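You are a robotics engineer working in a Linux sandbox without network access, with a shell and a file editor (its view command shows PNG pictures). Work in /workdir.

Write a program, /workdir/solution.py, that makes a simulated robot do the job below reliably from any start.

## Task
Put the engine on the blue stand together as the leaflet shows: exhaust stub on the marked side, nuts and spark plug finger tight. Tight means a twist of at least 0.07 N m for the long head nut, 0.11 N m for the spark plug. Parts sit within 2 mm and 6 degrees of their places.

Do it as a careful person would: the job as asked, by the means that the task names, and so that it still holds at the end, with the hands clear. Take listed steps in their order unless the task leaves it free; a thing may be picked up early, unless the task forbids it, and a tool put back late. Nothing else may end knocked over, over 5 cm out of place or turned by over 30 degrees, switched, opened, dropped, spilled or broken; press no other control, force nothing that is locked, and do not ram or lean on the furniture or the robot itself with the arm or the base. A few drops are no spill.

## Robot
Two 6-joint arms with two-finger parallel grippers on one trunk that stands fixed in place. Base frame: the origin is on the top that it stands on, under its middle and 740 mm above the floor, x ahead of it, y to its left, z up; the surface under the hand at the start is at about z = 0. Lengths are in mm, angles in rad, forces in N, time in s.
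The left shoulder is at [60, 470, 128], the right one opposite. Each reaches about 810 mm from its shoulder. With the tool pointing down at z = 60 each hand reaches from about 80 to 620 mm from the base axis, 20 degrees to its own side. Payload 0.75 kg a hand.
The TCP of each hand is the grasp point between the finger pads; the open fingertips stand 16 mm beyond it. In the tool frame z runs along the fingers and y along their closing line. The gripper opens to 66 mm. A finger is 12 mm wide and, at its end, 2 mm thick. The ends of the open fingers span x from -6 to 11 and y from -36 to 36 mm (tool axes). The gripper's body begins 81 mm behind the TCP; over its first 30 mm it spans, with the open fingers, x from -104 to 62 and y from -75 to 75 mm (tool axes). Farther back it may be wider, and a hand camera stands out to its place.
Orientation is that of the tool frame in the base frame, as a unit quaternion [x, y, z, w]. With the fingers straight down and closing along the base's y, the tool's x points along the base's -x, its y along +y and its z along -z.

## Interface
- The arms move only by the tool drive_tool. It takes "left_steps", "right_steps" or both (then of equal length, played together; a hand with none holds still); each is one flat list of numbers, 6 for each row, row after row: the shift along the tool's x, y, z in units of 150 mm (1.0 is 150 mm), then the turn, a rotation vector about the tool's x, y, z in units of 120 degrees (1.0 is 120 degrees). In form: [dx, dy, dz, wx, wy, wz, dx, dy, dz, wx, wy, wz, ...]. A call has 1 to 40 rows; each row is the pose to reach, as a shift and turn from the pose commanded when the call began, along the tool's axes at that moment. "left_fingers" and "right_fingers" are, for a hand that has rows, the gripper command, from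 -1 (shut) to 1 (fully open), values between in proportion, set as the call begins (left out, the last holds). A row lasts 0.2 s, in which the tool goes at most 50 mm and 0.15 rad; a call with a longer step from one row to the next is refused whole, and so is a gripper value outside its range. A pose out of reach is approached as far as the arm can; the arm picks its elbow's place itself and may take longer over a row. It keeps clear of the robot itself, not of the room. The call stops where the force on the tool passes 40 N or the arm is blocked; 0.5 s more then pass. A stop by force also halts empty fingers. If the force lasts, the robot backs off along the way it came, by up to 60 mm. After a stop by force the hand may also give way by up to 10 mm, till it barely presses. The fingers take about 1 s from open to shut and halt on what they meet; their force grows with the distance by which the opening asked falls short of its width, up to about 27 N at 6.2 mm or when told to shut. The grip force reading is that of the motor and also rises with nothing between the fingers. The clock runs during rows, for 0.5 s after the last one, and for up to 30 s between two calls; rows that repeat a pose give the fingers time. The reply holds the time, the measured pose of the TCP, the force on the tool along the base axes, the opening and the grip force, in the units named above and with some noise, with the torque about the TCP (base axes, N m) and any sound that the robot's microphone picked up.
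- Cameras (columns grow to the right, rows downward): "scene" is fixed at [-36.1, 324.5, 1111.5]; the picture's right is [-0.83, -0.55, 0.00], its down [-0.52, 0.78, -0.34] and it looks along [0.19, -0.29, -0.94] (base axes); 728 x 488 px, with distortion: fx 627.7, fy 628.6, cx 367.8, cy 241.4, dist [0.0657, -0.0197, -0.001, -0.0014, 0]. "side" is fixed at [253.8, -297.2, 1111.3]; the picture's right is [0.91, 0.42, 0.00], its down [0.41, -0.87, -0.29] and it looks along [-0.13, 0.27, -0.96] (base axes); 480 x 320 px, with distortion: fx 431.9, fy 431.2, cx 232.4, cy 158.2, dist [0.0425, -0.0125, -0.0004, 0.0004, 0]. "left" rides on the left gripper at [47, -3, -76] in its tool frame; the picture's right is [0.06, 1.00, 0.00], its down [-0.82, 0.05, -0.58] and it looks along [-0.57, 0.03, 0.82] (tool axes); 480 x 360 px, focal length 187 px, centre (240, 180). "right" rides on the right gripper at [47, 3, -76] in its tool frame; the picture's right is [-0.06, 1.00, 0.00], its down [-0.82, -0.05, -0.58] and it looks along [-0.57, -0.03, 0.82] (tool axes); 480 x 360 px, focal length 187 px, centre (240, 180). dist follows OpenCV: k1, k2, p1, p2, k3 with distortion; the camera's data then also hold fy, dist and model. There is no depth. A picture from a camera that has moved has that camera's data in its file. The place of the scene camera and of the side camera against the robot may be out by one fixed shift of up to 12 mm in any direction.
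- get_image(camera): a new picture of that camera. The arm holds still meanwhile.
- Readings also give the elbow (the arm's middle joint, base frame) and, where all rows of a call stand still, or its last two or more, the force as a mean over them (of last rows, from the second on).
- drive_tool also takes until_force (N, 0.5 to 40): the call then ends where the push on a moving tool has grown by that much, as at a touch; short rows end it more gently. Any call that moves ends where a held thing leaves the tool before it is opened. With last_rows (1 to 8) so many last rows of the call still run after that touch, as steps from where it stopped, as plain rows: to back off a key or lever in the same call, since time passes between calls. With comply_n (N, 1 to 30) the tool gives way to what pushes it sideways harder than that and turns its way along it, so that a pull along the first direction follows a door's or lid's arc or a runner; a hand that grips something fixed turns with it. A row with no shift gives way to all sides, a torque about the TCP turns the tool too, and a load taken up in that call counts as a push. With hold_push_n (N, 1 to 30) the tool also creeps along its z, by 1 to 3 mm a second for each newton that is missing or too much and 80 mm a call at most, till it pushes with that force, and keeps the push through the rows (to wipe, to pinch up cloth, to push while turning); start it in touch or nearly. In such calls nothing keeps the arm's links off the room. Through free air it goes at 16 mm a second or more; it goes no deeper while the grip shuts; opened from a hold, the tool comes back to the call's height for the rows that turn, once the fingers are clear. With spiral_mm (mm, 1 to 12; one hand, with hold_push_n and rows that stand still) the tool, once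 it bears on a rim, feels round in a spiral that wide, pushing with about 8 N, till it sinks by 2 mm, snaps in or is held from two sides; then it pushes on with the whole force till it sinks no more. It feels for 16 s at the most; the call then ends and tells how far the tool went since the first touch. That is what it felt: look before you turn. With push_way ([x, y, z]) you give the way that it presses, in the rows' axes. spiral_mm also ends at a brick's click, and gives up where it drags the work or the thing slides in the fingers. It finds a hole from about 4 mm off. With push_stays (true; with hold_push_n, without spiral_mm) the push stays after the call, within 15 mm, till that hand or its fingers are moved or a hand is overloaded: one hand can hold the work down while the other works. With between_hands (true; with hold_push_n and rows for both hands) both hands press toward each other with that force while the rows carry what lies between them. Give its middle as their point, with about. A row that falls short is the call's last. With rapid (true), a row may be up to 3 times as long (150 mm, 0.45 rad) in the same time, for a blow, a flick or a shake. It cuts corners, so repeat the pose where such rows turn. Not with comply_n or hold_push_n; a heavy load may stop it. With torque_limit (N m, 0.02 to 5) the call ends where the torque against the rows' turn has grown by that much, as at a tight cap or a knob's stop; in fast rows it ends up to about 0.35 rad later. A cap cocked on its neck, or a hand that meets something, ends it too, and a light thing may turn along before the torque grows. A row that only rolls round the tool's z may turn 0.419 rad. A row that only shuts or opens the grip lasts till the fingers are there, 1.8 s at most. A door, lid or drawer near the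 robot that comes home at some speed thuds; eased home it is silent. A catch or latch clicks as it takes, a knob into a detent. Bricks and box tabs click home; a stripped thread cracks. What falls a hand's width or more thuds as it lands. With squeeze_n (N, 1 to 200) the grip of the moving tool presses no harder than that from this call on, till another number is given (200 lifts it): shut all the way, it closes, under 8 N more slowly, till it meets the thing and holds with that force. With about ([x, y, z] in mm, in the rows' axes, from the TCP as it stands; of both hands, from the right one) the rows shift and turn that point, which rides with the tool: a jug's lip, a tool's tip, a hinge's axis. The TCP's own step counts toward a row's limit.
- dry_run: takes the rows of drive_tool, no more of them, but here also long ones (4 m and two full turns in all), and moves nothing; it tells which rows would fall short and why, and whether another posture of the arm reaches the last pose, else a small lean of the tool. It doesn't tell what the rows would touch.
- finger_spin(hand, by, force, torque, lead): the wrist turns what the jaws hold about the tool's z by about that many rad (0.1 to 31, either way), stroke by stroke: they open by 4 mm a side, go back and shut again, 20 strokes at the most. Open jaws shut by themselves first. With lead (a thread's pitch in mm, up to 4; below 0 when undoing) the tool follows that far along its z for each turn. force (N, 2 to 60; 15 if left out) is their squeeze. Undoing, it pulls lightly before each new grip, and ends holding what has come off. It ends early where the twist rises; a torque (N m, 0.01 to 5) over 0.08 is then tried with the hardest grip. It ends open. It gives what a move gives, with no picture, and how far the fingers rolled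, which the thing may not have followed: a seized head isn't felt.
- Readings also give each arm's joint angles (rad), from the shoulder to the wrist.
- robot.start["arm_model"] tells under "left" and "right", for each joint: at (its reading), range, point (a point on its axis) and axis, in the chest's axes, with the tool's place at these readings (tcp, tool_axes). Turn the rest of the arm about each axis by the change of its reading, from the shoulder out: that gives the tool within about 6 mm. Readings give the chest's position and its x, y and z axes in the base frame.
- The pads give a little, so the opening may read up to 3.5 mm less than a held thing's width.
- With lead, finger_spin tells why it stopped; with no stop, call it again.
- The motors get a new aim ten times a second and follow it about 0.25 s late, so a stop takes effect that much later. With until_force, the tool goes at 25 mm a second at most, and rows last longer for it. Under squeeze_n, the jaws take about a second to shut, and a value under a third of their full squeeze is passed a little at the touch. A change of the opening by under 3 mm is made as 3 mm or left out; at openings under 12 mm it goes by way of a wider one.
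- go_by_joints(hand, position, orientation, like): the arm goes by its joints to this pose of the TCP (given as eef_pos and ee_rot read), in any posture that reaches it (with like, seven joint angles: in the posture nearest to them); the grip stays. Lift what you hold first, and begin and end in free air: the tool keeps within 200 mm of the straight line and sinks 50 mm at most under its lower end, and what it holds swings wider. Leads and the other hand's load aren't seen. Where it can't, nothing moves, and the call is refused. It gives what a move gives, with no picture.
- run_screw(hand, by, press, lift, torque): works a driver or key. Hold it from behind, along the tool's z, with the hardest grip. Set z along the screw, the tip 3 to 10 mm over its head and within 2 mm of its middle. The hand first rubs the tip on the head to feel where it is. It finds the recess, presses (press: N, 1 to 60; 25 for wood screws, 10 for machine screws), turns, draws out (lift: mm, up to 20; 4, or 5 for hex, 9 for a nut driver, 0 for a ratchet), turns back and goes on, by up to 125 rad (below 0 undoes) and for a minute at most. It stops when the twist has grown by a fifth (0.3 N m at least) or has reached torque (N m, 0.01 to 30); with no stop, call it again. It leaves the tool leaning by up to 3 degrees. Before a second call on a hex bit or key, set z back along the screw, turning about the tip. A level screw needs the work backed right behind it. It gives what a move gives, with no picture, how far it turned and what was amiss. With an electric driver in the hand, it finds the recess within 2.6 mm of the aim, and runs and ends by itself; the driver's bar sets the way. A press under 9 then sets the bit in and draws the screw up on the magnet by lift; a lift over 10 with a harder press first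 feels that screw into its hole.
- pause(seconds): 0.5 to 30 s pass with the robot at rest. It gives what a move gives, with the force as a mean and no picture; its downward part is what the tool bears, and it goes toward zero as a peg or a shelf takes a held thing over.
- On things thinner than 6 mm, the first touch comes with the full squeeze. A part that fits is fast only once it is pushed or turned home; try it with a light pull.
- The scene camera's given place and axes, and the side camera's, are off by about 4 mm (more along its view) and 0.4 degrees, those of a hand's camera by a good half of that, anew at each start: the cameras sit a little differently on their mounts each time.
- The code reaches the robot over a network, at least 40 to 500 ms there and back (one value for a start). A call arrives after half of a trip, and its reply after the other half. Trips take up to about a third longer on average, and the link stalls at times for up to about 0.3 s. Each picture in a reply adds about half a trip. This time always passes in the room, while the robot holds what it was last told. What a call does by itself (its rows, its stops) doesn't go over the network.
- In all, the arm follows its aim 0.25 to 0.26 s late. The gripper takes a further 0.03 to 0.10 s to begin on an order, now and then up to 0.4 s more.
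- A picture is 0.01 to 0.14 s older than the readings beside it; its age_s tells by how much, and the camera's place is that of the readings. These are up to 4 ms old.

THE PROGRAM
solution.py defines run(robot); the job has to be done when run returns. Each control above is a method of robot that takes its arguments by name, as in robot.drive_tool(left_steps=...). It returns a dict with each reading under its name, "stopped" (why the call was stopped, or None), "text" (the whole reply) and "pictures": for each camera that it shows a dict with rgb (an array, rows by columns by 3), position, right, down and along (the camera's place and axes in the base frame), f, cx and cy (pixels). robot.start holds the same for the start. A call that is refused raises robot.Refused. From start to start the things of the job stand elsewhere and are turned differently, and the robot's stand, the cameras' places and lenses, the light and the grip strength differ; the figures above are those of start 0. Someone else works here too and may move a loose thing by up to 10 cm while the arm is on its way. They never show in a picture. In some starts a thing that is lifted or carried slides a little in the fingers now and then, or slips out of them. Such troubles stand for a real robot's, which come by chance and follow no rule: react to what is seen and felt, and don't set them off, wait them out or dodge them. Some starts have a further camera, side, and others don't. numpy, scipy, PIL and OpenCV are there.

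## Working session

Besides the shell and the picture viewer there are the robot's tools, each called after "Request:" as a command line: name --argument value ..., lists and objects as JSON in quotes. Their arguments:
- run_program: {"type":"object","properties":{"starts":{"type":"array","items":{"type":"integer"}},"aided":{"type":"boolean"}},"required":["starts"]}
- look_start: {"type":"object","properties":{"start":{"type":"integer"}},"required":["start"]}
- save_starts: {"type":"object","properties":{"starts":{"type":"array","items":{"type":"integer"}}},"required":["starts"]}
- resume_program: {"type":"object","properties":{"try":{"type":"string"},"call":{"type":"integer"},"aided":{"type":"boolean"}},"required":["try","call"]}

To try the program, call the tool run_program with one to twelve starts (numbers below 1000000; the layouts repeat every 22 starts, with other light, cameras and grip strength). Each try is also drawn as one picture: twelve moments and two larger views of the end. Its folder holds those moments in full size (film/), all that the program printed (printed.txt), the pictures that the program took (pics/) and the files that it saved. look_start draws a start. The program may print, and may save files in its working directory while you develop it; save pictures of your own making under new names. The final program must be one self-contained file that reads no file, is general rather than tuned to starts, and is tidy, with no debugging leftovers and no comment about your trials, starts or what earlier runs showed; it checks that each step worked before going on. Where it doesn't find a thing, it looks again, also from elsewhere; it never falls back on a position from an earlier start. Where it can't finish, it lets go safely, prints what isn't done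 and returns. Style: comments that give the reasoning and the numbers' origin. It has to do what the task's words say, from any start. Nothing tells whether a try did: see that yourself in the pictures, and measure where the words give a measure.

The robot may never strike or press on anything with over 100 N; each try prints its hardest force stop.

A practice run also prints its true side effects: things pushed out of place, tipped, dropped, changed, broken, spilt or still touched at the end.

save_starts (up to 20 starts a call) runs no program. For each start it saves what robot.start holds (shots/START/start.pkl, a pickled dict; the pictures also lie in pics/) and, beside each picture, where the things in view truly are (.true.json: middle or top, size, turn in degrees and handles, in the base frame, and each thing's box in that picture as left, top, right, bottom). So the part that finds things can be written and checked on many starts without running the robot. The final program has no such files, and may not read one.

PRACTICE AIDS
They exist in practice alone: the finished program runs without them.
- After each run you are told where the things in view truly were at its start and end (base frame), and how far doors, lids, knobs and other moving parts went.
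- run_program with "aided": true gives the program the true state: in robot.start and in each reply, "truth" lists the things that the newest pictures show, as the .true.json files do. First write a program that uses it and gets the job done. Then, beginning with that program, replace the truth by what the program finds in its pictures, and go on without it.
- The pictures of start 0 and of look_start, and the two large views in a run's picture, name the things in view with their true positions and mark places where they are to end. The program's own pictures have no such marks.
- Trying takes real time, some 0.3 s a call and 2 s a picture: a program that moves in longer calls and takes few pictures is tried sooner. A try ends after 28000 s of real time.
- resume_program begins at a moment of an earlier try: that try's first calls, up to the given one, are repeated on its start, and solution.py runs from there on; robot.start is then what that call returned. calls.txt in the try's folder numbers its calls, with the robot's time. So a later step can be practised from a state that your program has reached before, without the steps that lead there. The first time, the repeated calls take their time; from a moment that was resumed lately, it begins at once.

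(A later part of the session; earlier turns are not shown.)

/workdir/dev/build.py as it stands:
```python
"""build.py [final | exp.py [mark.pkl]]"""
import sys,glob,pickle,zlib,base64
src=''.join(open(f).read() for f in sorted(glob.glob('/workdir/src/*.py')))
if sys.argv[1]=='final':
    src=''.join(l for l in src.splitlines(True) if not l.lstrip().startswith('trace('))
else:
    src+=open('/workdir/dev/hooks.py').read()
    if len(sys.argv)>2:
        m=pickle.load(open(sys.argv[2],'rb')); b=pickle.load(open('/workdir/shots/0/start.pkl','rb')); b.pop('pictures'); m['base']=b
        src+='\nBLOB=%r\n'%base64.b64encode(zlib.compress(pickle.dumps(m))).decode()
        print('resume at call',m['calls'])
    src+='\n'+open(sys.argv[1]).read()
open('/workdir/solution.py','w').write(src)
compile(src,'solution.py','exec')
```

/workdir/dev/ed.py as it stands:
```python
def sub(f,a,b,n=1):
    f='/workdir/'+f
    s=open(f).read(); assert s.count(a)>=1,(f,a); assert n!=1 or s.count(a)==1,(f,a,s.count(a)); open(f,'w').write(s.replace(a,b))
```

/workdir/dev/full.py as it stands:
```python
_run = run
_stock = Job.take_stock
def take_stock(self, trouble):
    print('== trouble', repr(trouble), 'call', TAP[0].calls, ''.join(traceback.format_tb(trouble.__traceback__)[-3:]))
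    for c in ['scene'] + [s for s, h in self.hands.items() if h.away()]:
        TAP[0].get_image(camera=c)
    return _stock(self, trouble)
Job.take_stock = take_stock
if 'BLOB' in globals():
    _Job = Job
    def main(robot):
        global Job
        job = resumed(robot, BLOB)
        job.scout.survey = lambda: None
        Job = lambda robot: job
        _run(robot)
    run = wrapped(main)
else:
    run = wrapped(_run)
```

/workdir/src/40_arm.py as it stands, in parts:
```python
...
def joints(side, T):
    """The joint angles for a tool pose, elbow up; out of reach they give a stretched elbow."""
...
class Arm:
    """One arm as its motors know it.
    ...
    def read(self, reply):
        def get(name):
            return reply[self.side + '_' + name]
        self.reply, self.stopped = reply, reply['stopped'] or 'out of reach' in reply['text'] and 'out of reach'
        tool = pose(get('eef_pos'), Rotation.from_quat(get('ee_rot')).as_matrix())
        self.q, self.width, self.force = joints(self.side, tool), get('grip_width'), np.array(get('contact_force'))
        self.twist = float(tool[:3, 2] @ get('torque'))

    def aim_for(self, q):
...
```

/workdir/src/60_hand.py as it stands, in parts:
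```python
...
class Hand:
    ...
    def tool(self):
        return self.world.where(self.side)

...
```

```bash
cd /workdir; PYTHONPATH=dev python3 - <<'E'
from ed import sub
sub('src/40_arm.py',"""        self.q, self.width, self.force = joints(self.side, tool), get('grip_width'), np.array(get('contact_force'))
        self.twist = float(tool[:3, 2] @ get('torque'))
""","""        self.q, self.width, self.twist = joints(self.side, tool), get('grip_width'), float(tool[:3, 2] @ get('torque'))
""")
E
cat >> dev/hooks.py <<'E'

Arm.force=property(lambda self: np.array(self.reply[self.side+'_contact_force']))
E
cat dev/c4.py; sed -n 835,990p runs/039_start222/log.txt | grep -v "see . \(crankcase\|cylinder\|head\)" | cut -c1-170 | head -90
```

```text
from show import *
import sys,types
run,name,lo,hi=sys.argv[1],sys.argv[2],int(sys.argv[3]),int(sys.argv[4]); P=np.array(eval(sys.argv[5]),float)
L=looks(run); good=[]
for rec in L:
    if lo<rec['call']<hi:
        W=world_of(rec); v=view_of(rec); c=rec['camera']; W.forget(name)
        S=types.SimpleNamespace(world=W)
        B=Scout.blots(S,name,c,v); u=v.project(apply(inv(W.where(c)),P[None]))[0]
        print(rec['call'],c[:5],'uv',u.round(),' '.join('%s(%.0f,%.0f,%.0f|%.1f)'%('*'*int(b.passes(P)<10),*b.spot,b.area) for b in B))
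        good+=[b for b in B if b.passes(P)<10]
for k in range(0,len(good),2):
    T,s=reckon_small(good[k:k+2]); print(T[:3,3].round(1),lean(T),s)
   blot washer 3 right camera [  62.56 -231.5    15.03]
   #424 t906 r n23 by [ 157.41 -270.54   11.88] miss [-0.41 -1.36 -0.78] dq [-0.57 -0.29  0.28  0.15 -0.31 -0.24] F [1.7 0.2 1.7]
   #426 t911 r n9 by [198.67  23.05   2.38] miss [-0.27  1.75 -1.98] dq [ 0.42  0.17  0.15 -0.3  -0.17  0.22] F [-3.9 -0.1 -1. ]
   #429 t918 r n22 by [-301.41  250.28  -69.51] miss [0.21 1.02 2.31] dq [-0.09 -0.25 -0.19  0.2   0.11  0.35] F [ 1.5  2.  -0.1]
   #430 see r board+ 0.72 moved [-0.05 -0.63 -0.6  -0.07  0.05  0.06]
   #430 see r washer 3 0.29 moved [0. 0. 0. 0. 0. 0.]
   confirm washer 3 board [np.float64(0.0)] [ 134.95 -185.21   19.72]
   #431 t923 r n13 by [ 97.14 186.75 184.36] miss [ 1.56 -1.15  0.24] dq [-0.23  0.48 -0.9   0.05  0.98 -0.31] F [-1.5 -6.  -3. ]
   #432 see r washer 3 0.31 moved [0. 0. 0. 0. 0. 0.]
   confirm washer 3 crankcase [np.float64(0.3086682445598861)] [227.08  -4.89 209.39]
   #433 t929 r n19 by [  81.6 -343.3   39.5] miss [-0.4  3.2 -1.5] dq [ 0.71  0.26  0.04 -0.14 -0.1   0.67] F [1.9 1.4 1.9]
   #434 t934 l n19 by [ -69.19 -458.53  -43.05] miss [-4.61 -0.77 -0.55] dq [ 0.54 -0.17  0.32 -0.01 -0.1   0.35] F [-0.5  2.3 -1.1]
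   #435 see l washer 3 0.36 moved [0. 0. 0. 0. 0. 0.]
   confirm washer 3 crankcase [np.float64(0.3086682445598861), np.float64(0.36251756748164643)] [227.07  -4.89 209.39]
   #436 t937 l n5 by [-47.19 -19.18   3.69] miss [ 3.09  0.58 -0.69] dq [-0.26 -0.1   0.3  -0.28 -0.28 -0.4 ] F [-1.9  4.7 -3.4]
   #437 see l washer 3 0.35 moved [0. 0. 0. 0. 0. 0.]
   confirm washer 3 crankcase [np.float64(0.34557876006652116)] [179.07  -4.87 209.45]
   #438 t941 l n9 by [ 29.1   14.51 -11.74] miss [ 3.4   1.19 -1.26] dq [-0.42 -0.12  0.43 -0.11 -0.22 -0.74] F [-4.3  4.3 -2.5]
   #439 see l washer 3 0.40 moved [0. 0. 0. 0. 0. 0.]
   confirm washer 3 crankcase [np.float64(0.34557876006652116), np.float64(0.4036087401498505)] [179.07  -4.89 209.46]
   #440 t944 l n7 by [-36.68  33.23  13.6 ] miss [-0.12  0.37  1.  ] dq [-0.1  -0.13  0.03  0.22  0.    0.06] F [ 2.6 -5.6  2.3]
   #441 see l washer 3 0.29 moved [0. 0. 0. 0. 0. 0.]
   confirm washer 3 crankcase [np.float64(0.2911074331012156)] [179.11  43.09 209.54]
   #442 t948 l n7 by [ 33.35  14.37 -12.89] miss [-0.25  0.03 -1.81] dq [ 0.1   0.18  0.02 -0.2   0.12 -0.05] F [-0.5 -1.2  0.9]
   #443 see l washer 3 0.46 moved [0. 0. 0. 0. 0. 0.]
   confirm washer 3 crankcase [np.float64(0.2911074331012156), np.float64(0.45897420575193065)] [179.12  43.08 209.54]
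   #445 t957 l n29 by [ 90.5 414.3  51.6] miss [ 0.4 -0.4 -1.3] dq [ 0.1  -0.    0.26  0.   -0.26 -0.02] F [ 1.7 -0.5  1.8]
== not found washer 3 ([220.0, -189.0, 13.0], 'tilt', 0, 'yaw', -97.0, 'z', [12.0, 14.0], 'back', 0) call 446
Could not find the washer: the washer is not where it was.
== trouble Lost('the washer is not where it was') call 446   File "solution.py", line 2881, in find
    _find(self, name)
    ~~~~~^^^^^^^^^^^^
  File "solution.py", line 2785, in g
    return f(self, what)
  File "solution.py", line 2580, in find
    raise Lost(name)

== chaos gives up washer 3 call 447
== mark fit washer 8 call 447 t 956.6 real 1959 cpu 253 02:51:05
plan washer 4 right crankcase [-24.   24.   91.5] lean 0 drop 7.3 merit 3.01 slant 20 20 (0, 0, 1)
   #448 t960 r fingers 24.1 -> 23.9 force 0.0 moved [-0.4 -0.9 -0.3]
   #451 t971 r n42 by [-187.13  108.4  -198.42] miss [-0.07  1.2   1.42] dq [-0.11 -0.34 -0.05  0.26 -0.23 -0.14] F [0.6 0.7 0.3]
   #452 see r board+ 0.69 moved [-0.2  -0.6   0.02 -0.12  0.18 -0.16]
   #452 see r washer 4 0.87 moved [-0.09  0.25 -0.01 -0.01 -0.01 -0.  ]
   #453 t974 r n7 by [ -0.45  -1.13 -66.98] miss [-0.25  2.23  1.48] dq [ 0.06 -0.17 -0.25  0.2  -0.06  0.15] F [0.6 1.4 1. ]
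   #454 see r board+ 0.66 moved [-0.49 -0.5   0.2  -0.12  0.12  0.01]
   #454 see r washer 4 0.62 moved [-0.07 -0.03 -0.04  0.    0.01 -0.01]
   #455 t978 r n8 by [ -1.59  -3.85 -23.1 ] miss [1.09 1.75 0.6 ] dq [-0.21  0.27 -0.5   0.11  0.31 -0.15] F [1.1 0.7 0.8]
   #456 see r board+ 0.66 moved [-0.09 -0.03  0.08 -0.02 -0.    0.09]
   #456 see r washer 4 0.73 moved [-0.03 -0.05 -0.03  0.01  0.02 -0.01]
take miss [ 1.76 -0.36 -1.29]
   #457 t981 r fingers 0.0 -> 12.5 force 32.5 moved [-0.5 -0.5 -0.5]
   #458 see r washer 4 0.45 moved [-0.34 -0.19 -0.04 -0.06 -0.59  0.  ]
== taken washer 4 pinch 12.5 [ 115.02 -231.21   20.82] lean 1 truth ([112.0, -231.0, 22.0], 'tilt', 2, 'yaw', -105.0, 'z', [21.0, 23.0], 'back', 0) call 458
   #459 t984 r n5 by [ 0.32 -0.07 40.36] miss [-1.12  0.07 -0.66] dq [ 0.15  0.06  0.1   0.13 -0.12 -0.28] F [ 0.4 -0.6 -2.3]
   #460 see r washer 4 0.77 moved [-0.   -0.13  0.32 -0.67 -1.38 -0.02]
   #462 t993 r n27 by [ 61.6  272.02 175.64] miss [-0.1  -3.62  3.66] dq [-0.09 -1.17  1.24 -0.03 -0.49 -0.23] F [-0.7 -0.3  1.1]
   #463 see r washer 4 0.77 moved [ 0.01 -0.05  0.18 -0.66 -1.93 -0.01]
   #464 t995 r n1 by [ 0.64  3.76 -8.24] miss [ 0.06 -0.96 -4.86] dq [-0.03 -0.17  1.17 -0.02 -0.59  0.11] F [-0.5 -6.6 -3.4]
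   #465 t996 r n3 by [-0.09  1.02 -3.61] miss [ 0.39  0.78 -3.79] dq [ 0.04  0.46 -0.1  -0.14  0.07  0.3 ] F [1.4 5.9 2.4]
   #466 see r washer 4 0.74 moved [ 0.1  -0.05 -0.1  -0.32 -0.47 -0.01]
over [0.3  0.57 0.85]
   #467 t1001 r n11 by [-0.31 -0.51 -6.82] miss [-0.79  0.71  5.62] dq [ 0.19 -0.11 -0.85 -0.23  0.4   0.28] F [1.4 4.2 6.7]
   #468 see r washer 4 0.77 moved [ 0.07 -0.03 -0.03 -0.03  0.17 -0.02]
after [-0.79  1.1  -0.49] [1.4 4.2 6.7]
   #469 t1007 r n17 by [ 0.86 -1.   -8.01] miss [ 0.84 -0.2   2.81] dq [-0.17  0.32 -1.07  0.2   0.96  0.09] F [-2.3 -8.8  0.7]
   #470 see r washer 4 0.65 moved [-0.07 -0.01 -0.01 -0.3  -0.73 -0.04]
wiggle [ 0.77 -0.35  5.8 ] [-2.3 -8.8  0.7]
   #471 t1009 r fingers 24.1 -> 24.4 force 0.0 moved [-0.6  0.3  0.8]
   #472 see r washer 4 0.74 moved [-0.14 -0.01 -0.8  -0.02 -0.13  0.  ]
   #473 t1011 r n1 by [ 0.63 -1.8   6.74] miss [ 4.07 -0.4   1.76] dq [-0.38  0.11 -0.51 -0.17  0.24  0.19] F [ 0.8  0.9 -1.3]
   #474 t1012 r n2 by [ 0.01 -0.06 14.28] miss [ 2.99  0.66 -2.08] dq [-0.28  0.85 -1.1  -0.04  0.77  0.18] F [-1.6 -5.8 -3.8]
   #475 see r washer 4 0.81 moved [ 0.04  0.04 -0.03 -0.02 -0.    0.  ]
clear [ 0.04 -0.09 -0.8 ] 0.8122661991970982
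== mark fit washer 9 call 475 t 1012.3 real 2065 cpu 263 02:52:50
plan washer 5 right crankcase [ 24.  -24.   91.5] lean 0 drop 7.3 merit 3.21 slant 20 20 (0, 0, 1)
   #476 t1015 r fingers 24.1 -> 24.4 force 0.1 moved [0.2 0.2 0.3]
   #478 t1022 r n22 by [ -86.55 -317.17 -126.45] miss [ 0.35  0.47 -0.85] dq [-0.1   0.    0.13  0.06 -0.36 -0.25] F [0.1 2.5 0.4]
   #479 see r board+ 0.69 moved [-0.23 -0.68 -0.23 -0.    0.14 -0.06]
   #479 see r washer 5 0.82 moved [-0.21  0.23 -0.03 -0.01  0.    0.01]
   #480 t1025 r n7 by [ -2.03  -0.96 -65.13] miss [-0.47  1.26  1.43] dq [ 0.28 -0.17 -0.23 -0.03  0.17  0.27] F [0.5 0.8 1.4]
   #481 see r board+ 0.67 moved [-0.28 -0.3   0.14 -0.01  0.1  -0.  ]
   #481 see r washer 5 0.68 moved [-0.01  0.   -0.02  0.    0.01 -0.  ]
   #482 t1029 r n8 by [ -2.03  -2.52 -23.  ] miss [ 0.23  1.62 -0.5 ] dq [ 0.21  0.16 -0.15 -0.09 -0.29  0.08] F [0.8 0.9 1.1]
   #483 see r board+ 0.64 moved [-0.23  0.07  0.13  0.01  0.06  0.09]
   #483 see r washer 5 0.69 moved [-0.    0.01 -0.04  0.01  0.02  0.  ]
take miss [ 1.2  -1.29  0.12]
   #484 t1031 r fingers 0.0 -> 13.0 force 33.2 moved [-0.6 -0.2 -0.8]
   #485 see r washer 5 0.66 moved [-0.33 -1.09 -0.07  0.57  0.85  0.  ]
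== taken washer 5 pinch 13.0 [  93.31 -276.85   20.79] lean 1 truth ([91.0, -276.0, 22.0], 'tilt', 1, 'yaw', -131.0, 'z', [21.0, 23.0], 'back', 0) call 485
```

```bash
cd /workdir; grep -n "blot\|inspect\|mark find\|chaos\|reckon" runs/039_start222/log.txt | sed -n 1,60p | cut -c1-170; cat src/72_blots.py
```

```text
396:== chaos drop washer 2 ('washer', 0.55) [ 323.93 -121.35  216.81]
409:== mark find washer 2 call 215 t 453.1 real 1203 cpu 156 02:38:28
411:   blot washer 2 scene camera [ 324.82 -124.66    0.  ]
424:   reckon agreed 0.86 edges 0.91
425:   inspect washer 2 [ 324.82 -124.66    0.  ] 3 True (array([ 323.48, -121.07,    0.54]), 0.0)
427:== inspected washer 2 True [ 323.29 -120.55    0.96] lean 0 truth ([321.0, -121.0, 1.0], 'tilt', 0, 'yaw', -155.0, 'z', [0.0, 2.0], 'back', 0) call 224
462:== mark find washer 2 call 240 t 508.8 real 1313 cpu 169 02:40:18
464:   blot washer 2 scene camera [ 323.82 -130.44    0.  ]
477:   reckon agreed 0.88 edges 0.91
478:   inspect washer 2 [ 323.82 -130.44    0.  ] 3 True (array([ 321.65, -127.7 ,    1.02]), 0.0)
480:== inspected washer 2 True [ 321.34 -128.12    1.01] lean 0 truth ([320.0, -128.0, 1.0], 'tilt', 0, 'yaw', -166.0, 'z', [0.0, 2.0], 'back', 0) call 251
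515:== mark find washer 2 call 267 t 568.3 real 1408 cpu 181 02:41:54
517:   blot washer 2 scene camera [ 323.96 -134.55    0.  ]
530:   reckon agreed 0.87 edges 0.91
531:   inspect washer 2 [ 323.96 -134.55    0.  ] 3 True (array([ 321.35, -133.27,    1.02]), 0.0)
533:== inspected washer 2 True [ 321.27 -133.67    1.01] lean 0 truth ([320.0, -134.0, 1.0], 'tilt', 0, 'yaw', -168.0, 'z', [0.0, 2.0], 'back', 0) call 278
684:== chaos drop washer 3 ('washer', 0.3) [ 219.4  -183.94  122.75]
696:== mark find washer 3 call 352 t 734.9 real 1690 cpu 219 02:46:36
698:   blot washer 3 scene camera [ 237.06 -187.45    0.  ]
707:   inspect washer 3 [ 237.06 -187.45    0.  ] 0 False False
708:== inspected washer 3 False [ 237.06 -187.45    0.  ] ([220.0, -189.0, 13.0], 'tilt', 0, 'yaw', -97.0, 'z', [12.0, 14.0], 'back', 0) call 359
709:   blot washer 3 scene camera [ 150.6  -141.99   14.9 ]
718:   inspect washer 3 [ 150.6  -141.99   14.9 ] 0 False False
719:== inspected washer 3 False [ 150.6  -141.99   14.9 ] ([220.0, -189.0, 13.0], 'tilt', 0, 'yaw', -97.0, 'z', [12.0, 14.0], 'back', 0) call 363
720:   blot washer 3 scene camera [ 156.97 -332.83    0.81]
729:   inspect washer 3 [ 156.97 -332.83    0.81] 0 False False
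730:== inspected washer 3 False [ 156.97 -332.83    0.81] ([93.0, -276.0, 22.0], 'tilt', 0, 'yaw', -113.0, 'z', [21.0, 23.0], 'back', 0) call 367
731:   blot washer 3 side camera [61.69 19.28  0.  ]
741:   inspect washer 3 [61.69 19.28  0.  ] 0 False False
742:== inspected washer 3 False [61.69 19.28  0.  ] ([224.0, 44.0, 211.0], 'tilt', 0, 'yaw', 157.0, 'z', [210.0, 212.0], 'back', 0) call 375
743:   blot washer 3 side camera [ 78.89 122.29  16.87]
752:   inspect washer 3 [ 78.89 122.29  16.87] 0 False False
753:== inspected washer 3 False [ 78.89 122.29  16.87] ([224.0, 44.0, 211.0], 'tilt', 0, 'yaw', 157.0, 'z', [210.0, 212.0], 'back', 0) call 379
754:   blot washer 3 side camera [ 78.89 147.79  17.91]
775:   reckon agreed 0.75 edges 0.41
776:   inspect washer 3 [ 78.89 147.79  17.91] 2 False (array([ 83.32, 118.96,  13.92]), 0.0)
777:== inspected washer 3 False [ 78.89 147.79  17.91] ([224.0, 44.0, 211.0], 'tilt', 0, 'yaw', 157.0, 'z', [210.0, 212.0], 'back', 0) call 391
800:   blot washer 3 left camera [ 138.39 -180.57   16.04]
810:   inspect washer 3 [ 138.39 -180.57   16.04] 0 False False
811:== inspected washer 3 False [ 138.39 -180.57   16.04] ([112.0, -231.0, 22.0], 'tilt', 0, 'yaw', -113.0, 'z', [21.0, 23.0], 'back', 0) call 411
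812:   blot washer 3 left camera [  68.71 -239.11   16.45]
821:   inspect washer 3 [  68.71 -239.11   16.45] 0 False False
822:== inspected washer 3 False [  68.71 -239.11   16.45] ([112.0, -231.0, 22.0], 'tilt', 0, 'yaw', -113.0, 'z', [21.0, 23.0], 'back', 0) call 416
823:   blot washer 3 left camera [ 109.33 -123.09   10.62]
832:   inspect washer 3 [ 109.33 -123.09   10.62] 0 False False
833:== inspected washer 3 False [ 109.33 -123.09   10.62] ([112.0, -231.0, 22.0], 'tilt', 0, 'yaw', -113.0, 'z', [21.0, 23.0], 'back', 0) call 420
838:   blot washer 3 right camera [  62.56 -231.5    15.03]
899:== chaos gives up washer 3 call 447
1030:== chaos drop nut 6 ('nut', 0.7) [317.14 -76.56 223.39]
1043:== mark find nut 6 call 517 t 1083.1 real 2232 cpu 277 02:55:37
1045:   blot nut 6 scene camera [331.49 -68.35   0.  ]
1058:   reckon agreed 0.97 edges 0.61
1059:   inspect nut 6 [331.49 -68.35   0.  ] 3 True (array([317.37, -74.94,  10.66]), 0.0)
1061:== inspected nut 6 True [315.8  -74.82   9.96] lean 0 truth ([315.0, -75.0, 10.0], 'tilt', 0, 'yaw', -108.0, 'z', [0.0, 19.0], 'back', 0) call 527
1329:== chaos drop plug 10 ('plug', 0.35) [ 145.52 -162.69  146.45]
1342:== mark find plug 10 call 661 t 1358.8 real 2674 cpu 326 03:03:00
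1344:   blot plug 10 scene camera [ 148.82 -120.08   10.48]
1357:   reckon agreed 0.95 edges 0.37
1358:   inspect plug 10 [ 148.82 -120.08   10.48] 3 True (array([ 136.35, -118.69,   21.65]), 96.18288243623235)
1360:== inspected plug 10 True [ 137.07 -123.1    21.71] lean 95 truth ([135.0, -124.0, 22.0], 'tilt', 92, 'yaw', 175.0, 'z', [10.0, 34.0], 'back', 0) call 673


# ------------------------------------------------------------------ a dropped part in the pictures

class Blot:
    """A patch of a part's colour in one picture."""

    def __init__(self, view, place, covers, part, pixels, spots):
        self.view, self.back, self.covers, self.part = view, inv(place), covers, part
        self.pixels, self.spot, self.eye = pixels[::1 + len(pixels) // 120], np.median(spots, 0), place[:3, 3]
        self.way = (self.spot - self.eye) / math.dist(self.spot, self.eye)
        self.reach = np.linalg.norm(pixels - pixels.mean(0), axis=1).max() * apply(self.back, self.spot)[2] / view.focal[0] / body(part)[2]
        # In squares of the part's radius: a whole part covers between 0.6 and 2.
        self.area = ((apply(self.back, spots)[:, 2] / view.focal[0] / body(part)[2]) ** 2).sum()

    def passes(self, point):
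        """How near the ray through the patch comes to a point."""
        return np.linalg.norm(np.cross(point - self.eye, self.way))

    def over(self, height):
        """The point of that ray which lies so far over the spot where it lands."""
        return self.spot + self.way * height / self.way[2]

    def slid(self, point, by):
        """A point, moved across the picture by some pixels."""
        seen = apply(self.back, point)
        return apply(inv(self.back), seen + np.r_[by / self.view.focal * seen[2], 0])

    def shown(self, T):
        return self.view.shown(apply(self.back @ T, body(self.part)[0]), self.covers)

    def misses(self, T, shown):
        """In mm, for the part at T: from its shown points to its paint, and from the patch to its points."""
        points, _, radius = body(self.part)
        X = apply(self.back @ T, points)
        uv, mm = self.view.project(X), X[:, 2].mean() / self.view.focal[0]
        # The points lie about a tenth of the radius apart.
        return (sample(self.view.unpainted(PAINT[self.part]), uv[None])[0][shown] * mm,
                np.maximum(cKDTree(uv).query(self.pixels)[0] * mm - radius / 15, 0))


def fit_blots(blots, T, rounds):
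    """Move a part from T till it covers the patches and no more; gives the pose and the share that agrees."""
    points, middle, radius = body(blots[0].part)
    # A small part's patches are too coarse to tell a tilt.
    steps, grain = spread(radius / 40, (1.5, 1.5, 1.5) if radius > 20 else (0, 0, 1.5)), 1 + radius / 30
    shown, level = [blot.shown(T) for blot in blots], min(blot.spot[2] for blot in blots)

    def moved(step):
        return pose(apply(T, middle)) @ twist(step) @ pose(-apply(T, middle)) @ T

    def misses(step):
        """The last one draws the part onto what the rays land on."""
        return [*(miss for blot, some in zip(blots, shown) for miss in blot.misses(moved(step), some)),
                np.array([apply(moved(step), points)[:, 2].min() - level]) / 3]

    for _ in range(rounds):
        groups = misses(np.zeros(6))
        miss = np.concatenate(groups)
        J = np.stack([np.concatenate(misses(step)) - miss for step in np.diag(steps)], 1)
        weight = np.concatenate([1 / len(group) / (1 + (group / (2 * grain)) ** 2) for group in groups if len(group)])
        # The damping keeps what the patches don't tell, such as a dowel's turn about its own axis.
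        damping = np.eye(6) * 1e-3 * steps[0] ** 2 * len(groups)
        T = moved(-steps * np.linalg.solve(J.T @ (weight[:, None] * J) + damping, J.T @ (weight * miss)))
    return T, float(np.mean([np.exp(-(group / grain) ** 2).mean() if len(group) else .5 for group in misses(np.zeros(6))[:-1]]))


def crossing(blots, spots):
    """Where rays like the blots' through these spots cross, or, if they run too much alike, near the spots."""
    across = [np.eye(3) - .998 * np.outer(blot.way, blot.way) for blot in blots]
    return np.linalg.solve(sum(across), sum(A @ spot for A, spot in zip(across, spots)))


def reckon_small(blots):
    """The pose that explains the patches best, and whether that is well enough to believe it."""
    part, point = blots[0].part, crossing(blots, [blot.spot for blot in blots])
    yaws = range(0, 360, 30) if part in RESTING else range(0, 90, 15)
    starts = [upright(*point, yaw) @ rest @ shift(*-body(part)[1]) for rest in RESTING.get(part, [np.eye(4)]) for yaw in yaws]
    fits = sorted((fit_blots(blots, T, 3) for T in starts), key=lambda fit: -fit[1])
    root, found = np.diag(1 / spread(2, 3)), []
    for T, agreed in (fit_blots(blots, T, 7) for T, _ in fits[:20]):
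        edges = [blot.view.refine(SHAPES[part], blot.back @ T, blot.back @ T, root, blot.covers)[1] for blot in blots]
        found.append((T, agreed, float(np.mean(edges))))
    T, agreed, edges = max(found, key=lambda f: 2 * f[1] + f[2])
    trace('   reckon', 'agreed %.2f edges %.2f' % (agreed, edges))
    # The shade beside a bare post looks much like a washer, but reaches 0.57 of its edges at most.
    return T, agreed > .7 and edges > (.62 if part == 'washer' else .2)


def fit_edges(blots, shape, T, reaches):
    """One pose for the edges in all the views: the count of edges found beyond chance, their share, and the pose."""
    root = np.diag(1 / spread(4, 5))
    fits = [blot.view.refine(shape, blot.back @ T, blot.back @ T, root, blot.covers, reaches) for blot in blots]
    steps = [info @ untwist(inv(blot.back @ T) @ seen) for blot, (seen, _, info) in zip(blots, fits)]
    T = T @ twist(np.linalg.solve(sum(info - .9 * root @ root for _, _, info in fits), sum(steps)))
    shares = np.array([share for _, share, _ in fits])
    # A wrong pose still finds about 0.3 of its edges.
    return (shares - .3) @ [blot.view.sight(shape, blot.back @ T, blot.covers)[4].sum() for blot in blots], shares.mean(), T


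def reckon_large(blots):
    """As reckon_small, for a part whose outline is much the same all round, so that its edges have to tell."""
    shape, (points, middle, _) = TUMBLED[blots[0].part], body(blots[0].part)
    sparse, rough, tries = shape.thinned(500), [blot.view.rough() for blot in blots], []
    # It lies on a face, or leans over one of its edges.
    for rest in [turn(axis, angle) @ shift(*-middle) for axis in 'xy' for angle in range(0, 360, 18) if axis == 'x' or angle % 180]:
        point = np.mean([blot.over(-apply(rest, points)[:, 2].min()) for blot in blots], 0)
        for T in (upright(*point, yaw) @ rest for yaw in range(0, 360, 10)):
            finds = [view.search(sparse, blot.back @ T, 24, most=120) for view, blot in zip(rough, blots)]
            found = crossing(blots, [blot.slid(point, by) for blot, (_, by) in zip(blots, finds)])
            tries.append((sum(score for score, _ in finds), 0, pose(found - point) @ T))

    def best(most):
        return [T for _, _, T in sorted(tries, key=lambda fit: -fit[0])[:most]]

    tries = [fit_edges(blots, sparse, T, (5, 4, 3)) for T in best(50)]
    tries = [fit_edges(blots, sparse, T, (3, 2, 2)) for T in best(20)]
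    # The fins hold a fit that is a few millimetres off, so each view searches round the best ones, more and more widely.
    for width in (4, 7, 10):
        ways = scatter(spread(width, width), shift(*middle))
        starts = [inv(blot.back) @ blot.view.find(sparse, blot.back @ T, ways @ ways.T, blot.covers)[0] for T in best(4) for blot in blots]
        tries += [fit_edges(blots, sparse, fit_edges(blots, sparse, T, (4, 3, 3))[2], (3, 2, 2)) for T in starts]
        if max(share for _, share, _ in tries) > .55:
            break
    # Little but the stub tells the turns about the bore apart.
    tries = [fit_edges(blots, shape, T, (2, 2, 1.5)) for T in best(6) + [best(1)[0] @ turn('z', yaw) for yaw in (90, 180, 270)]]
    _, share, T = fit_edges(blots, shape, best(1)[0], (1.5, 1.5))
    trace('   reckon', 'edges %.2f' % share, [(round(a), round(b, 2), round(lean(c))) for a, b, c in sorted(tries, key=lambda fit: -fit[0])[:5]])
    return T, share > .45
```

```bash
cd /workdir; sed -n '427,461p;480,514p;533,566p' runs/039_start222/log.txt | grep -v "see . \(crankcase\|cylinder\|head\)" | grep -v '^ *\(File\|~\|\^\|raise\|return\|action\|self\|sure\|_\)' | cut -c1-190
```

```text
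== inspected washer 2 True [ 323.29 -120.55    0.96] lean 0 truth ([321.0, -121.0, 1.0], 'tilt', 0, 'yaw', -155.0, 'z', [0.0, 2.0], 'back', 0) call 224
== found washer 2 bench [ 323.29 -120.55    0.96] lean 0 truth ([321.0, -121.0, 1.0], 'tilt', 0, 'yaw', -155.0, 'z', [0.0, 2.0], 'back', 0) call 224
== mark fit washer 6 call 224 t 472.9 real 1246 cpu 162 02:39:11
plan washer 2 left crankcase [24.  24.  91.5] lean 0 drop 5.3 merit 3.17 slant 30 30 (0, 0, 1)
   #225 t484 r n18 by [  -8.2 -173.3  265.5] miss [-2.2 -2.1 -0.3] dq [ 0.01 -0.72  0.77 -0.27 -0.3   0.16] F [-0.3  0.2 -1.8]
   #227 see s board+ 0.65 moved [ 1.26  0.09  0.05 -0.   -0.02  0.02]
   #227 see s rest 0.83 moved [ 0.13 -0.14 -0.01 -0.01 -0.01  0.02]
   #227 see s leaflet 0.44 moved [0. 0. 0. 0. 0. 0.]
   #227 see s board+ 0.60 moved [0.02 0.02 0.02 0.02 0.   0.  ]
   #227 see s rest 0.86 moved [-0.15  0.02 -0.01  0.01  0.   -0.02]
   #227 see s leaflet 0.40 moved [0. 0. 0. 0. 0. 0.]
   #228 t487 l fingers 24.1 -> 23.9 force 0.0 moved [-2.6  0.8 -0.3]
   #230 t494 l n27 by [  27.17 -587.19 -222.94] miss [-0.17 -2.21 -6.46] dq [ 0.07  1.37 -1.45  0.07  0.52 -0.21] F [-2.3  4.7 -0.9]
   #231 see l washer 2 0.76 moved [ 1.41 -0.83  0.44 -0.14 -0.02  0.02]
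   #232 t497 l n6 by [  0.55   2.19 -58.06] miss [-0.35 -0.99  2.46] dq [ 0.09  0.06 -0.59 -0.18  0.43  0.36] F [ 0.7 -1.1  0.6]
   #233 see l washer 2 0.62 moved [-0.07  0.08 -0.03 -0.02 -0.07 -0.01]
   #234 drive_tool: {'until_force': 8} stopped in row 10 (left hand): the force on the tool changed by as much as was asked; the commanded pose now lies on the row's line, as far along as th
   #234 t501 l n9 by [ -1.19  -2.24 -27.65] miss [ 1.69 -1.56  4.55] dq [-0.07 -0.5   0.31  0.21 -0.73  0.13] F [ 0.9 -1.4  0.1]
   #235 see l washer 2 0.77 moved [-0.57 -0.84  0.06  0.19 -0.09 -0.  ]
take miss [-0.36  2.32 -0.47]
   #236 t503 l fingers 0.0 -> 0.0 force 25.9 moved [-1.6  0.5  1.1]
Could not put on a washer: the washer is not where it was.
== trouble Lost('the washer is not where it was') call 236   File "solution.py", line 2215, in run

   #239 t505 l fingers 20.0 -> 20.0 force 0.1 moved [0.1 0.9 0.2]
   #240 t509 l n13 by [  2.11  -0.77 119.96] miss [ 0.39 -0.93 -1.46] dq [ 0.01  3.05 -5.86 -0.16  3.38  0.89] F [-2.9  4.2 -0.4]
== inspected washer 2 True [ 321.34 -128.12    1.01] lean 0 truth ([320.0, -128.0, 1.0], 'tilt', 0, 'yaw', -166.0, 'z', [0.0, 2.0], 'back', 0) call 251
== found washer 2 bench [ 321.34 -128.12    1.01] lean 0 truth ([320.0, -128.0, 1.0], 'tilt', 0, 'yaw', -166.0, 'z', [0.0, 2.0], 'back', 0) call 251
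== mark fit washer 6 call 251 t 534.4 real 1356 cpu 174 02:41:01
plan washer 2 left crankcase [24.  24.  91.5] lean 0 drop 5.3 merit 3.17 slant 30 30 (0, 0, 1)
   #252 t544 r n11 by [ -55.7 -192.   268.8] miss [-1.5  0.   4.2] dq [-0.   -0.24 -0.61  0.21  0.49  0.06] F [1.2 1.3 0. ]
   #254 see s board+ 0.66 moved [ 0.05  0.   -0.01 -0.01 -0.01 -0.  ]
   #254 see s rest 0.84 moved [ 0.09 -0.05 -0.01 -0.   -0.01  0.01]
   #254 see s leaflet 0.44 moved [0. 0. 0. 0. 0. 0.]
   #254 see s board+ 0.61 moved [0.01 0.02 0.02 0.01 0.   0.  ]
   #254 see s rest 0.86 moved [-0.1   0.03 -0.01  0.01  0.   -0.01]
   #254 see s leaflet 0.40 moved [0. 0. 0. 0. 0. 0.]
   #255 t547 l fingers 24.1 -> 23.9 force 0.1 moved [-0.9  1.1 -0.8]
   #257 t555 l n32 by [  18.82 -593.39 -224.09] miss [ 1.78 -1.51  4.59] dq [-0.07  0.31 -1.34 -0.07  0.49  0.49] F [-0.1  0.5  0.9]
   #258 see l washer 2 0.82 moved [ 0.49 -1.84  0.42 -0.07  0.21  0.02]
   #259 t558 l n7 by [ -1.13   2.02 -69.16] miss [-1.27  1.88 -2.84] dq [ 0.   -0.17  0.79  0.1  -0.18 -0.18] F [0.6 0.2 1.6]
   #260 see l washer 2 0.66 moved [-0.06  0.1   0.29 -0.03  0.07 -0.  ]
   #261 drive_tool: {'until_force': 8} stopped in row 9 (left hand): the force on the tool changed by as much as was asked; the commanded pose now lies on the row's line, as far along as the
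   #261 t562 l n9 by [ -0.21  -5.26 -22.05] miss [2.51 1.36 4.05] dq [-0.29 -0.02 -0.81 -0.12  1.12  0.3 ] F [-1.   2.   0.6]
   #262 see l washer 2 0.78 moved [-0.35 -0.54 -0.19  0.01 -0.28 -0.  ]
take miss [ 1.81  1.47 -1.41]
   #263 t563 l fingers 0.0 -> 0.0 force 25.7 moved [-1.   0.1  0.6]
Could not put on a washer: the washer is not where it was.
== trouble Lost('the washer is not where it was') call 263   File "solution.py", line 2215, in run

   #266 t566 l fingers 20.0 -> 20.0 force 0.0 moved [ 1.  -0.1  0. ]
   #267 t568 l n9 by [ 1.35 -0.36 79.92] miss [ 0.15  0.36 -5.72] dq [-0.05  0.41  0.22  0.09 -0.19 -0.38] F [-1.3  2.  -0.6]
== inspected washer 2 True [ 321.27 -133.67    1.01] lean 0 truth ([320.0, -134.0, 1.0], 'tilt', 0, 'yaw', -168.0, 'z', [0.0, 2.0], 'back', 0) call 278
== found washer 2 bench [ 321.27 -133.67    1.01] lean 0 truth ([320.0, -134.0, 1.0], 'tilt', 0, 'yaw', -168.0, 'z', [0.0, 2.0], 'back', 0) call 278
== mark fit washer 6 call 278 t 593.8 real 1448 cpu 185 02:42:34
plan washer 2 left crankcase [24.  24.  91.5] lean 0 drop 5.3 merit 3.17 slant 30 30 (0, 0, 1)
   #279 t604 r n11 by [ -57.1 -188.3  268.8] miss [-1.2  0.4 -0.3] dq [ 0.29 -0.21  0.27 -0.15 -0.1   0.7 ] F [ 0.6  0.7 -0.3]
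   #281 see s board+ 0.66 moved [ 0.02  0.   -0.01 -0.   -0.01 -0.  ]
   #281 see s rest 0.84 moved [ 0.06 -0.03 -0.01 -0.   -0.    0.01]
   #281 see s leaflet 0.44 moved [0. 0. 0. 0. 0. 0.]
   #281 see s board+ 0.60 moved [0.   0.01 0.02 0.01 0.   0.  ]
   #281 see s rest 0.86 moved [-0.08  0.03 -0.01  0.01  0.   -0.01]
   #281 see s leaflet 0.41 moved [0. 0. 0. 0. 0. 0.]
   #282 t606 l fingers 24.1 -> 23.9 force 0.0 moved [-1.3  1.3 -1. ]
   #284 t614 l n32 by [  23.99 -600.63 -222.48] miss [4.31 0.73 0.78] dq [-0.41  0.55 -1.19  0.1   0.65 -0.15] F [-3.   7.5 -1. ]
   #285 see l washer 2 0.85 moved [ 1.06 -1.4   0.5  -0.18  0.17  0.02]
   #286 t618 l n7 by [ -3.81  -0.39 -65.28] miss [-2.59 -0.91 -1.12] dq [ 0.22  0.06  0.09  0.1  -0.07 -0.  ] F [ 0.2 -1.3  0.8]
   #287 see l washer 2 0.59 moved [-0.32 -0.29  0.83 -0.17  0.04  0.  ]
   #288 drive_tool: {'until_force': 8} stopped in row 10 (left hand): the force on the tool changed by as much as was asked; the commanded pose now lies on the row's line, as far along as th
   #288 t622 l n9 by [  1.42  -2.89 -23.26] miss [ 0.38 -0.71  3.76] dq [-0.02 -0.6   0.64  0.25 -0.67  0.07] F [ 2.3 -4.   1. ]
   #289 see l washer 2 0.79 moved [-0.25  0.32 -0.33  0.19 -0.22 -0.01]
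take miss [-0.73  1.07  0.07]
   #290 t624 l fingers 0.0 -> 12.2 force 33.8 moved [-1.5  0.7 -0. ]
   #291 see l washer 2 0.83 moved [-0.19  0.46 -0.25  0.65 -0.57  0.  ]
== taken washer 2 pinch 12.2 [ 321.66 -133.73    0.97] lean 1 truth ([319.0, -133.0, 1.0], 'tilt', 0, 'yaw', -168.0, 'z', [0.0, 2.0], 'back', 0) call 291
   #292 t626 l n5 by [ 0.65 -0.1  39.94] miss [ 0.45  1.8  -3.84] dq [-0.02  0.31 -0.08 -0.42  0.38  0.06] F [-0.3 -0.2 -3.1]
   #293 see l washer 2 0.75 moved [ 0.04  0.03 -0.04  0.47 -0.34 -0.  ]
   #294 t631 l n12 by [-91.27 177.15 201.39] miss [0.47 3.15 0.71] dq [-0.22 -0.7   0.83 -0.13 -0.3  -0.02] F [ 2.2 -4.7  1.5]
```

```bash
cd /workdir; cat src/70_grips.py | sed -n 1,140p
```

```text
# ------------------------------------------------------------------ grips

@dataclasses.dataclass
class Grip:
    """How a part is pinched. The tool may tilt about the closing line without spoiling the pinch."""
    spot: tuple                    # the middle of the pinch, in the part's frame turned by one of the yaws
    width: float
    yaws: range                    # of the closing line, from the part's y
    period: int                    # the part fits its place again after this turn
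    spare: float = 10.             # the fingers open this much wider
    pad: tuple = (4.2, 0, 12)      # the point of the pads that meets the spot: 4 mm in from the tips
    tilts: range = range(-45, 41, 5)
    fuss: float = 1 / 60           # the merit that each degree of tilt costs
    heavy: bool = False            # it has to be set down; a light part may slide down its stud by itself
    press: float = 11.             # how far the soft arm may be sent past a touch: about 1 N for each mm
    face: tuple = ('z', 0)         # turns the spot's frame, for a pinch from elsewhere than the top
    run: float = 7.                # the last of the way in goes along the fingers

    def holds(self):
        """The tool's possible poses in the part's frame."""
        for yaw, flip, tilt in itertools.product(self.yaws, (0, 180) if any(self.spot[:2]) else (0,), self.tilts):
            spot = turn('z', yaw) @ turn(*self.face) @ shift(*self.spot)
            yield spot @ turn('z', flip) @ turn('y', tilt) @ DOWN @ shift(*np.negative(self.pad))

    def before(self, T):
        """Where the tool comes straight down, to end at T."""
        return T @ shift(0, 0, -self.run)


# Gaskets, cylinder and head are about as wide as the open jaws or wider, so one finger goes into their
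# middle hole. A fingertip just fits the head's plug hole, if it stands nearly upright.
GRIPS = {
    'dowel': [Grip((0, 0, 9), 9.4, range(0, 360, 15), 15)],
    'base gasket': [Grip((0, 28.05, .75), 7.9, range(90, 360, 180), 90, press=6)],
    'cylinder': [Grip((0, 33, 78), 26, range(0, 360, 180), 360, spare=12, pad=(3, 0, 4), fuss=1 / 40, heavy=True)],
    'head gasket': [Grip((0, 26.25, .75), 11.5, range(90, 360, 180), 90, press=6)],
    'head': [Grip((0, (side + 4.4) / 2, 21), side - 4.4, range(yaw, 360, 180), 180, spare=7,
                  tilts=range(-25, 11, 5), fuss=1 / 10, heavy=True, press=8) for side, yaw in ((35, 90), (46, 0))],
    'washer': [Grip((0, 0, 1), 14.1, range(0, 360, 15), 15)],
    'nut': [Grip((0, 0, 12), 11, range(30, 360, 60), 15)],
    # On the plug, the jaws shut narrowest along the line of its visible corners.
    'plug': [Grip((0, 0, 27), 20.8, range(0, 360, 60), 15, tilts=range(-55, 46, 5))],
}
# A tumbled cylinder or head is set upright by quarter turns on the bench. The cylinder is tipped onto its side by its
# spigot, swung round by its stub or fins, and stood up by its wall. The head is stood on edge by its hole, and then laid
# over by a pinch across its thickness.
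TURNS = {
    'cylinder': [Grip((0, 0, -4), 44.4, range(0, 360, 90), 360, spare=14, tilts=range(-30, 31, 10), heavy=True, face=('y', 180), run=14),
                 Grip((-22, 0, 48), 20, range(270, 360, 90), 360, spare=14, tilts=range(-40, 41, 10), heavy=True, face=('y', 90), run=18)]
    + [Grip((0, 55.5, level), 45, yaws, 360, spare=12, tilts=range(-most, most + 1, 10), heavy=True, face=('x', 90), run=18)
       for level, yaws, most in ((35, range(90, 360, 180), 0), (42, range(180, 360, 180), 20))]
    + [Grip((0, (side + 20) / 2, 78), side - 20, range(yaw, 360, 180), 360, spare=14, pad=(3, 0, 2), tilts=range(-40, 41, 5), heavy=True, run=28)
       for side, yaw in ((35, 90), (46, 0))],
    'head': [dataclasses.replace(grip, spot=(0, grip.spot[1], -1), period=360, face=('y', 180), run=15) for grip in GRIPS['head']]
    + [Grip((0, 11, side - 10), 22, range(yaw, 360, 180), 360, spare=14, tilts=range(-30, 31, 10), heavy=True, face=('x', 90), run=28)
       for side, yaw in ((35, 90), (46, 0))],
}
# These go over all four studs.
WIDE = ('base gasket', 'cylinder', 'head gasket', 'head')
# These are the same at both ends, so either end may go down.
LENGTHS = {'dowel': 15., 'nut': 19.5}


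@dataclasses.dataclass(eq=False)
class Seat:
    """Where a kind of part belongs on some base; the heights count from that place."""
    kind: str
    base: str
    place: np.ndarray
    hover: float    # where it can be carried in
    entry: float    # where it first meets the base
    loose: float    # where it stays when let go: a threaded part stands on its first thread

    def holds(self, T):
        """Whether a part at T lies in this seat, as far as pictures can tell."""
        return math.dist(T[:3, 3], self.place[:3, 3] + (0, 0, self.loose)) < 2.5


def present_seat(world, name):
    """The seat that a waiting part is in. The board's pins stand 5 mm into the parts, the plug 12.5 mm in its socket."""
    entry = 12.5 if kind(name) == 'plug' and world.parent[name] == 'board' else 5
    return Seat(kind(name), world.parent[name], world.value[name], entry + 25, entry, 0)


def seat_at(part, x, y, z, meets=STUD_TOP, yaw=0, loose=0.):
    return Seat(part, 'crankcase', upright(x, y, z, yaw), max(STUD_TOP, meets) + 18 - z, meets - z, loose)


GASKET = 1.25
CYLINDER_TOP = GASKET - SPIGOT + CYLINDER_HEIGHT
HEAD_TOP = CYLINDER_TOP + GASKET + HEAD_HEIGHT
# The leaflet's steps 2 to 9. Turned by -90 degrees, the cylinder has its stub over the mark,
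# and the head's fins run as in the view from above. STUDS goes crosswise.
STEPS = [[seat_at('dowel', x, y, -6.5) for x, y in DOWEL_STUDS],
         [seat_at('base gasket', 0, 0, 0)],
         [seat_at('cylinder', 0, 0, GASKET - SPIGOT, STUD_TOP - SPIGOT, -90)],
         [seat_at('head gasket', 0, 0, CYLINDER_TOP)],
         [seat_at('head', 0, 0, CYLINDER_TOP + GASKET, yaw=-90)],
         [seat_at('washer', x, y, HEAD_TOP) for x, y in STUDS],
         [seat_at('nut', x, y, HEAD_TOP + 2, loose=5.5) for x, y in STUDS],
         [seat_at('plug', 0, 0, HEAD_TOP - 12, HEAD_TOP - 1.5, loose=6.2)]]


@dataclasses.dataclass
class Plan:
    name: str
    hand: Hand
    grip: Grip
    hold: np.ndarray    # the tool in the part's frame
    seat: Seat
    place: np.ndarray   # the part in the frame of the seat's base
    drop: float         # the height at which it has to be let go
    merit: float


def is_stray(world, name):
    """A small part that lies loose, off its pin or rest."""
    return world.parent[name] == 'bench' and name not in ('cylinder', 'head')


# A hand can't lay these down flat, so it lets go where they are past their balance.
TIPPED = {'cylinder': [turn('y', 112), turn('y', -112), turn('x', -112)], 'head': [turn('x', 35), turn('y', 35)]}


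def laid(part, x, y, R):
    """A part's pose when it touches the bench, turned by R, with its middle over x, y."""
    points, middle, _ = body(part)
    return shift(x, y, -apply(R, points - middle)[:, 2].min()) @ R @ shift(*-middle)


def fallen(part, T):
    """About where a part comes to lie if it is let go at T."""
    up = max((R[2, :3] for R in RESTING.get(part, [np.eye(4)])), key=lambda up: up @ T[2, :3])
    R = T[:3, :3] @ twist([0, 0, 0, *np.cross(up, T[2, :3]) / np.sinc(math.acos(min(1, up @ T[2, :3])) / math.pi)])[:3, :3]
    return laid(part, *apply(T, body(part)[1])[:2], pose(R=R))


def bench_seats(world, name):
```

```bash
cd /workdir; python3 dev/build.py dev/full.py && (cd dev; timeout 500 python3 off2.py 5 2>&1 | tail -2 ); python3 dev/build.py final; python3 dev/lint.py; cp solution.py dev/final_A.py
```

```text
#770 The engine is together.
#770 calls 770 robot s 0.0 real s 122 cpu 122 rss 222
attrs never read []
longest line 154
```

```bash
cd /workdir; cmp solution.py dev/final_A.py && echo "solution.py is final build A"; ls runs | tail -4
```

```text
solution.py is final build A
039_start212
039_start214
039_start221
039_start222
```

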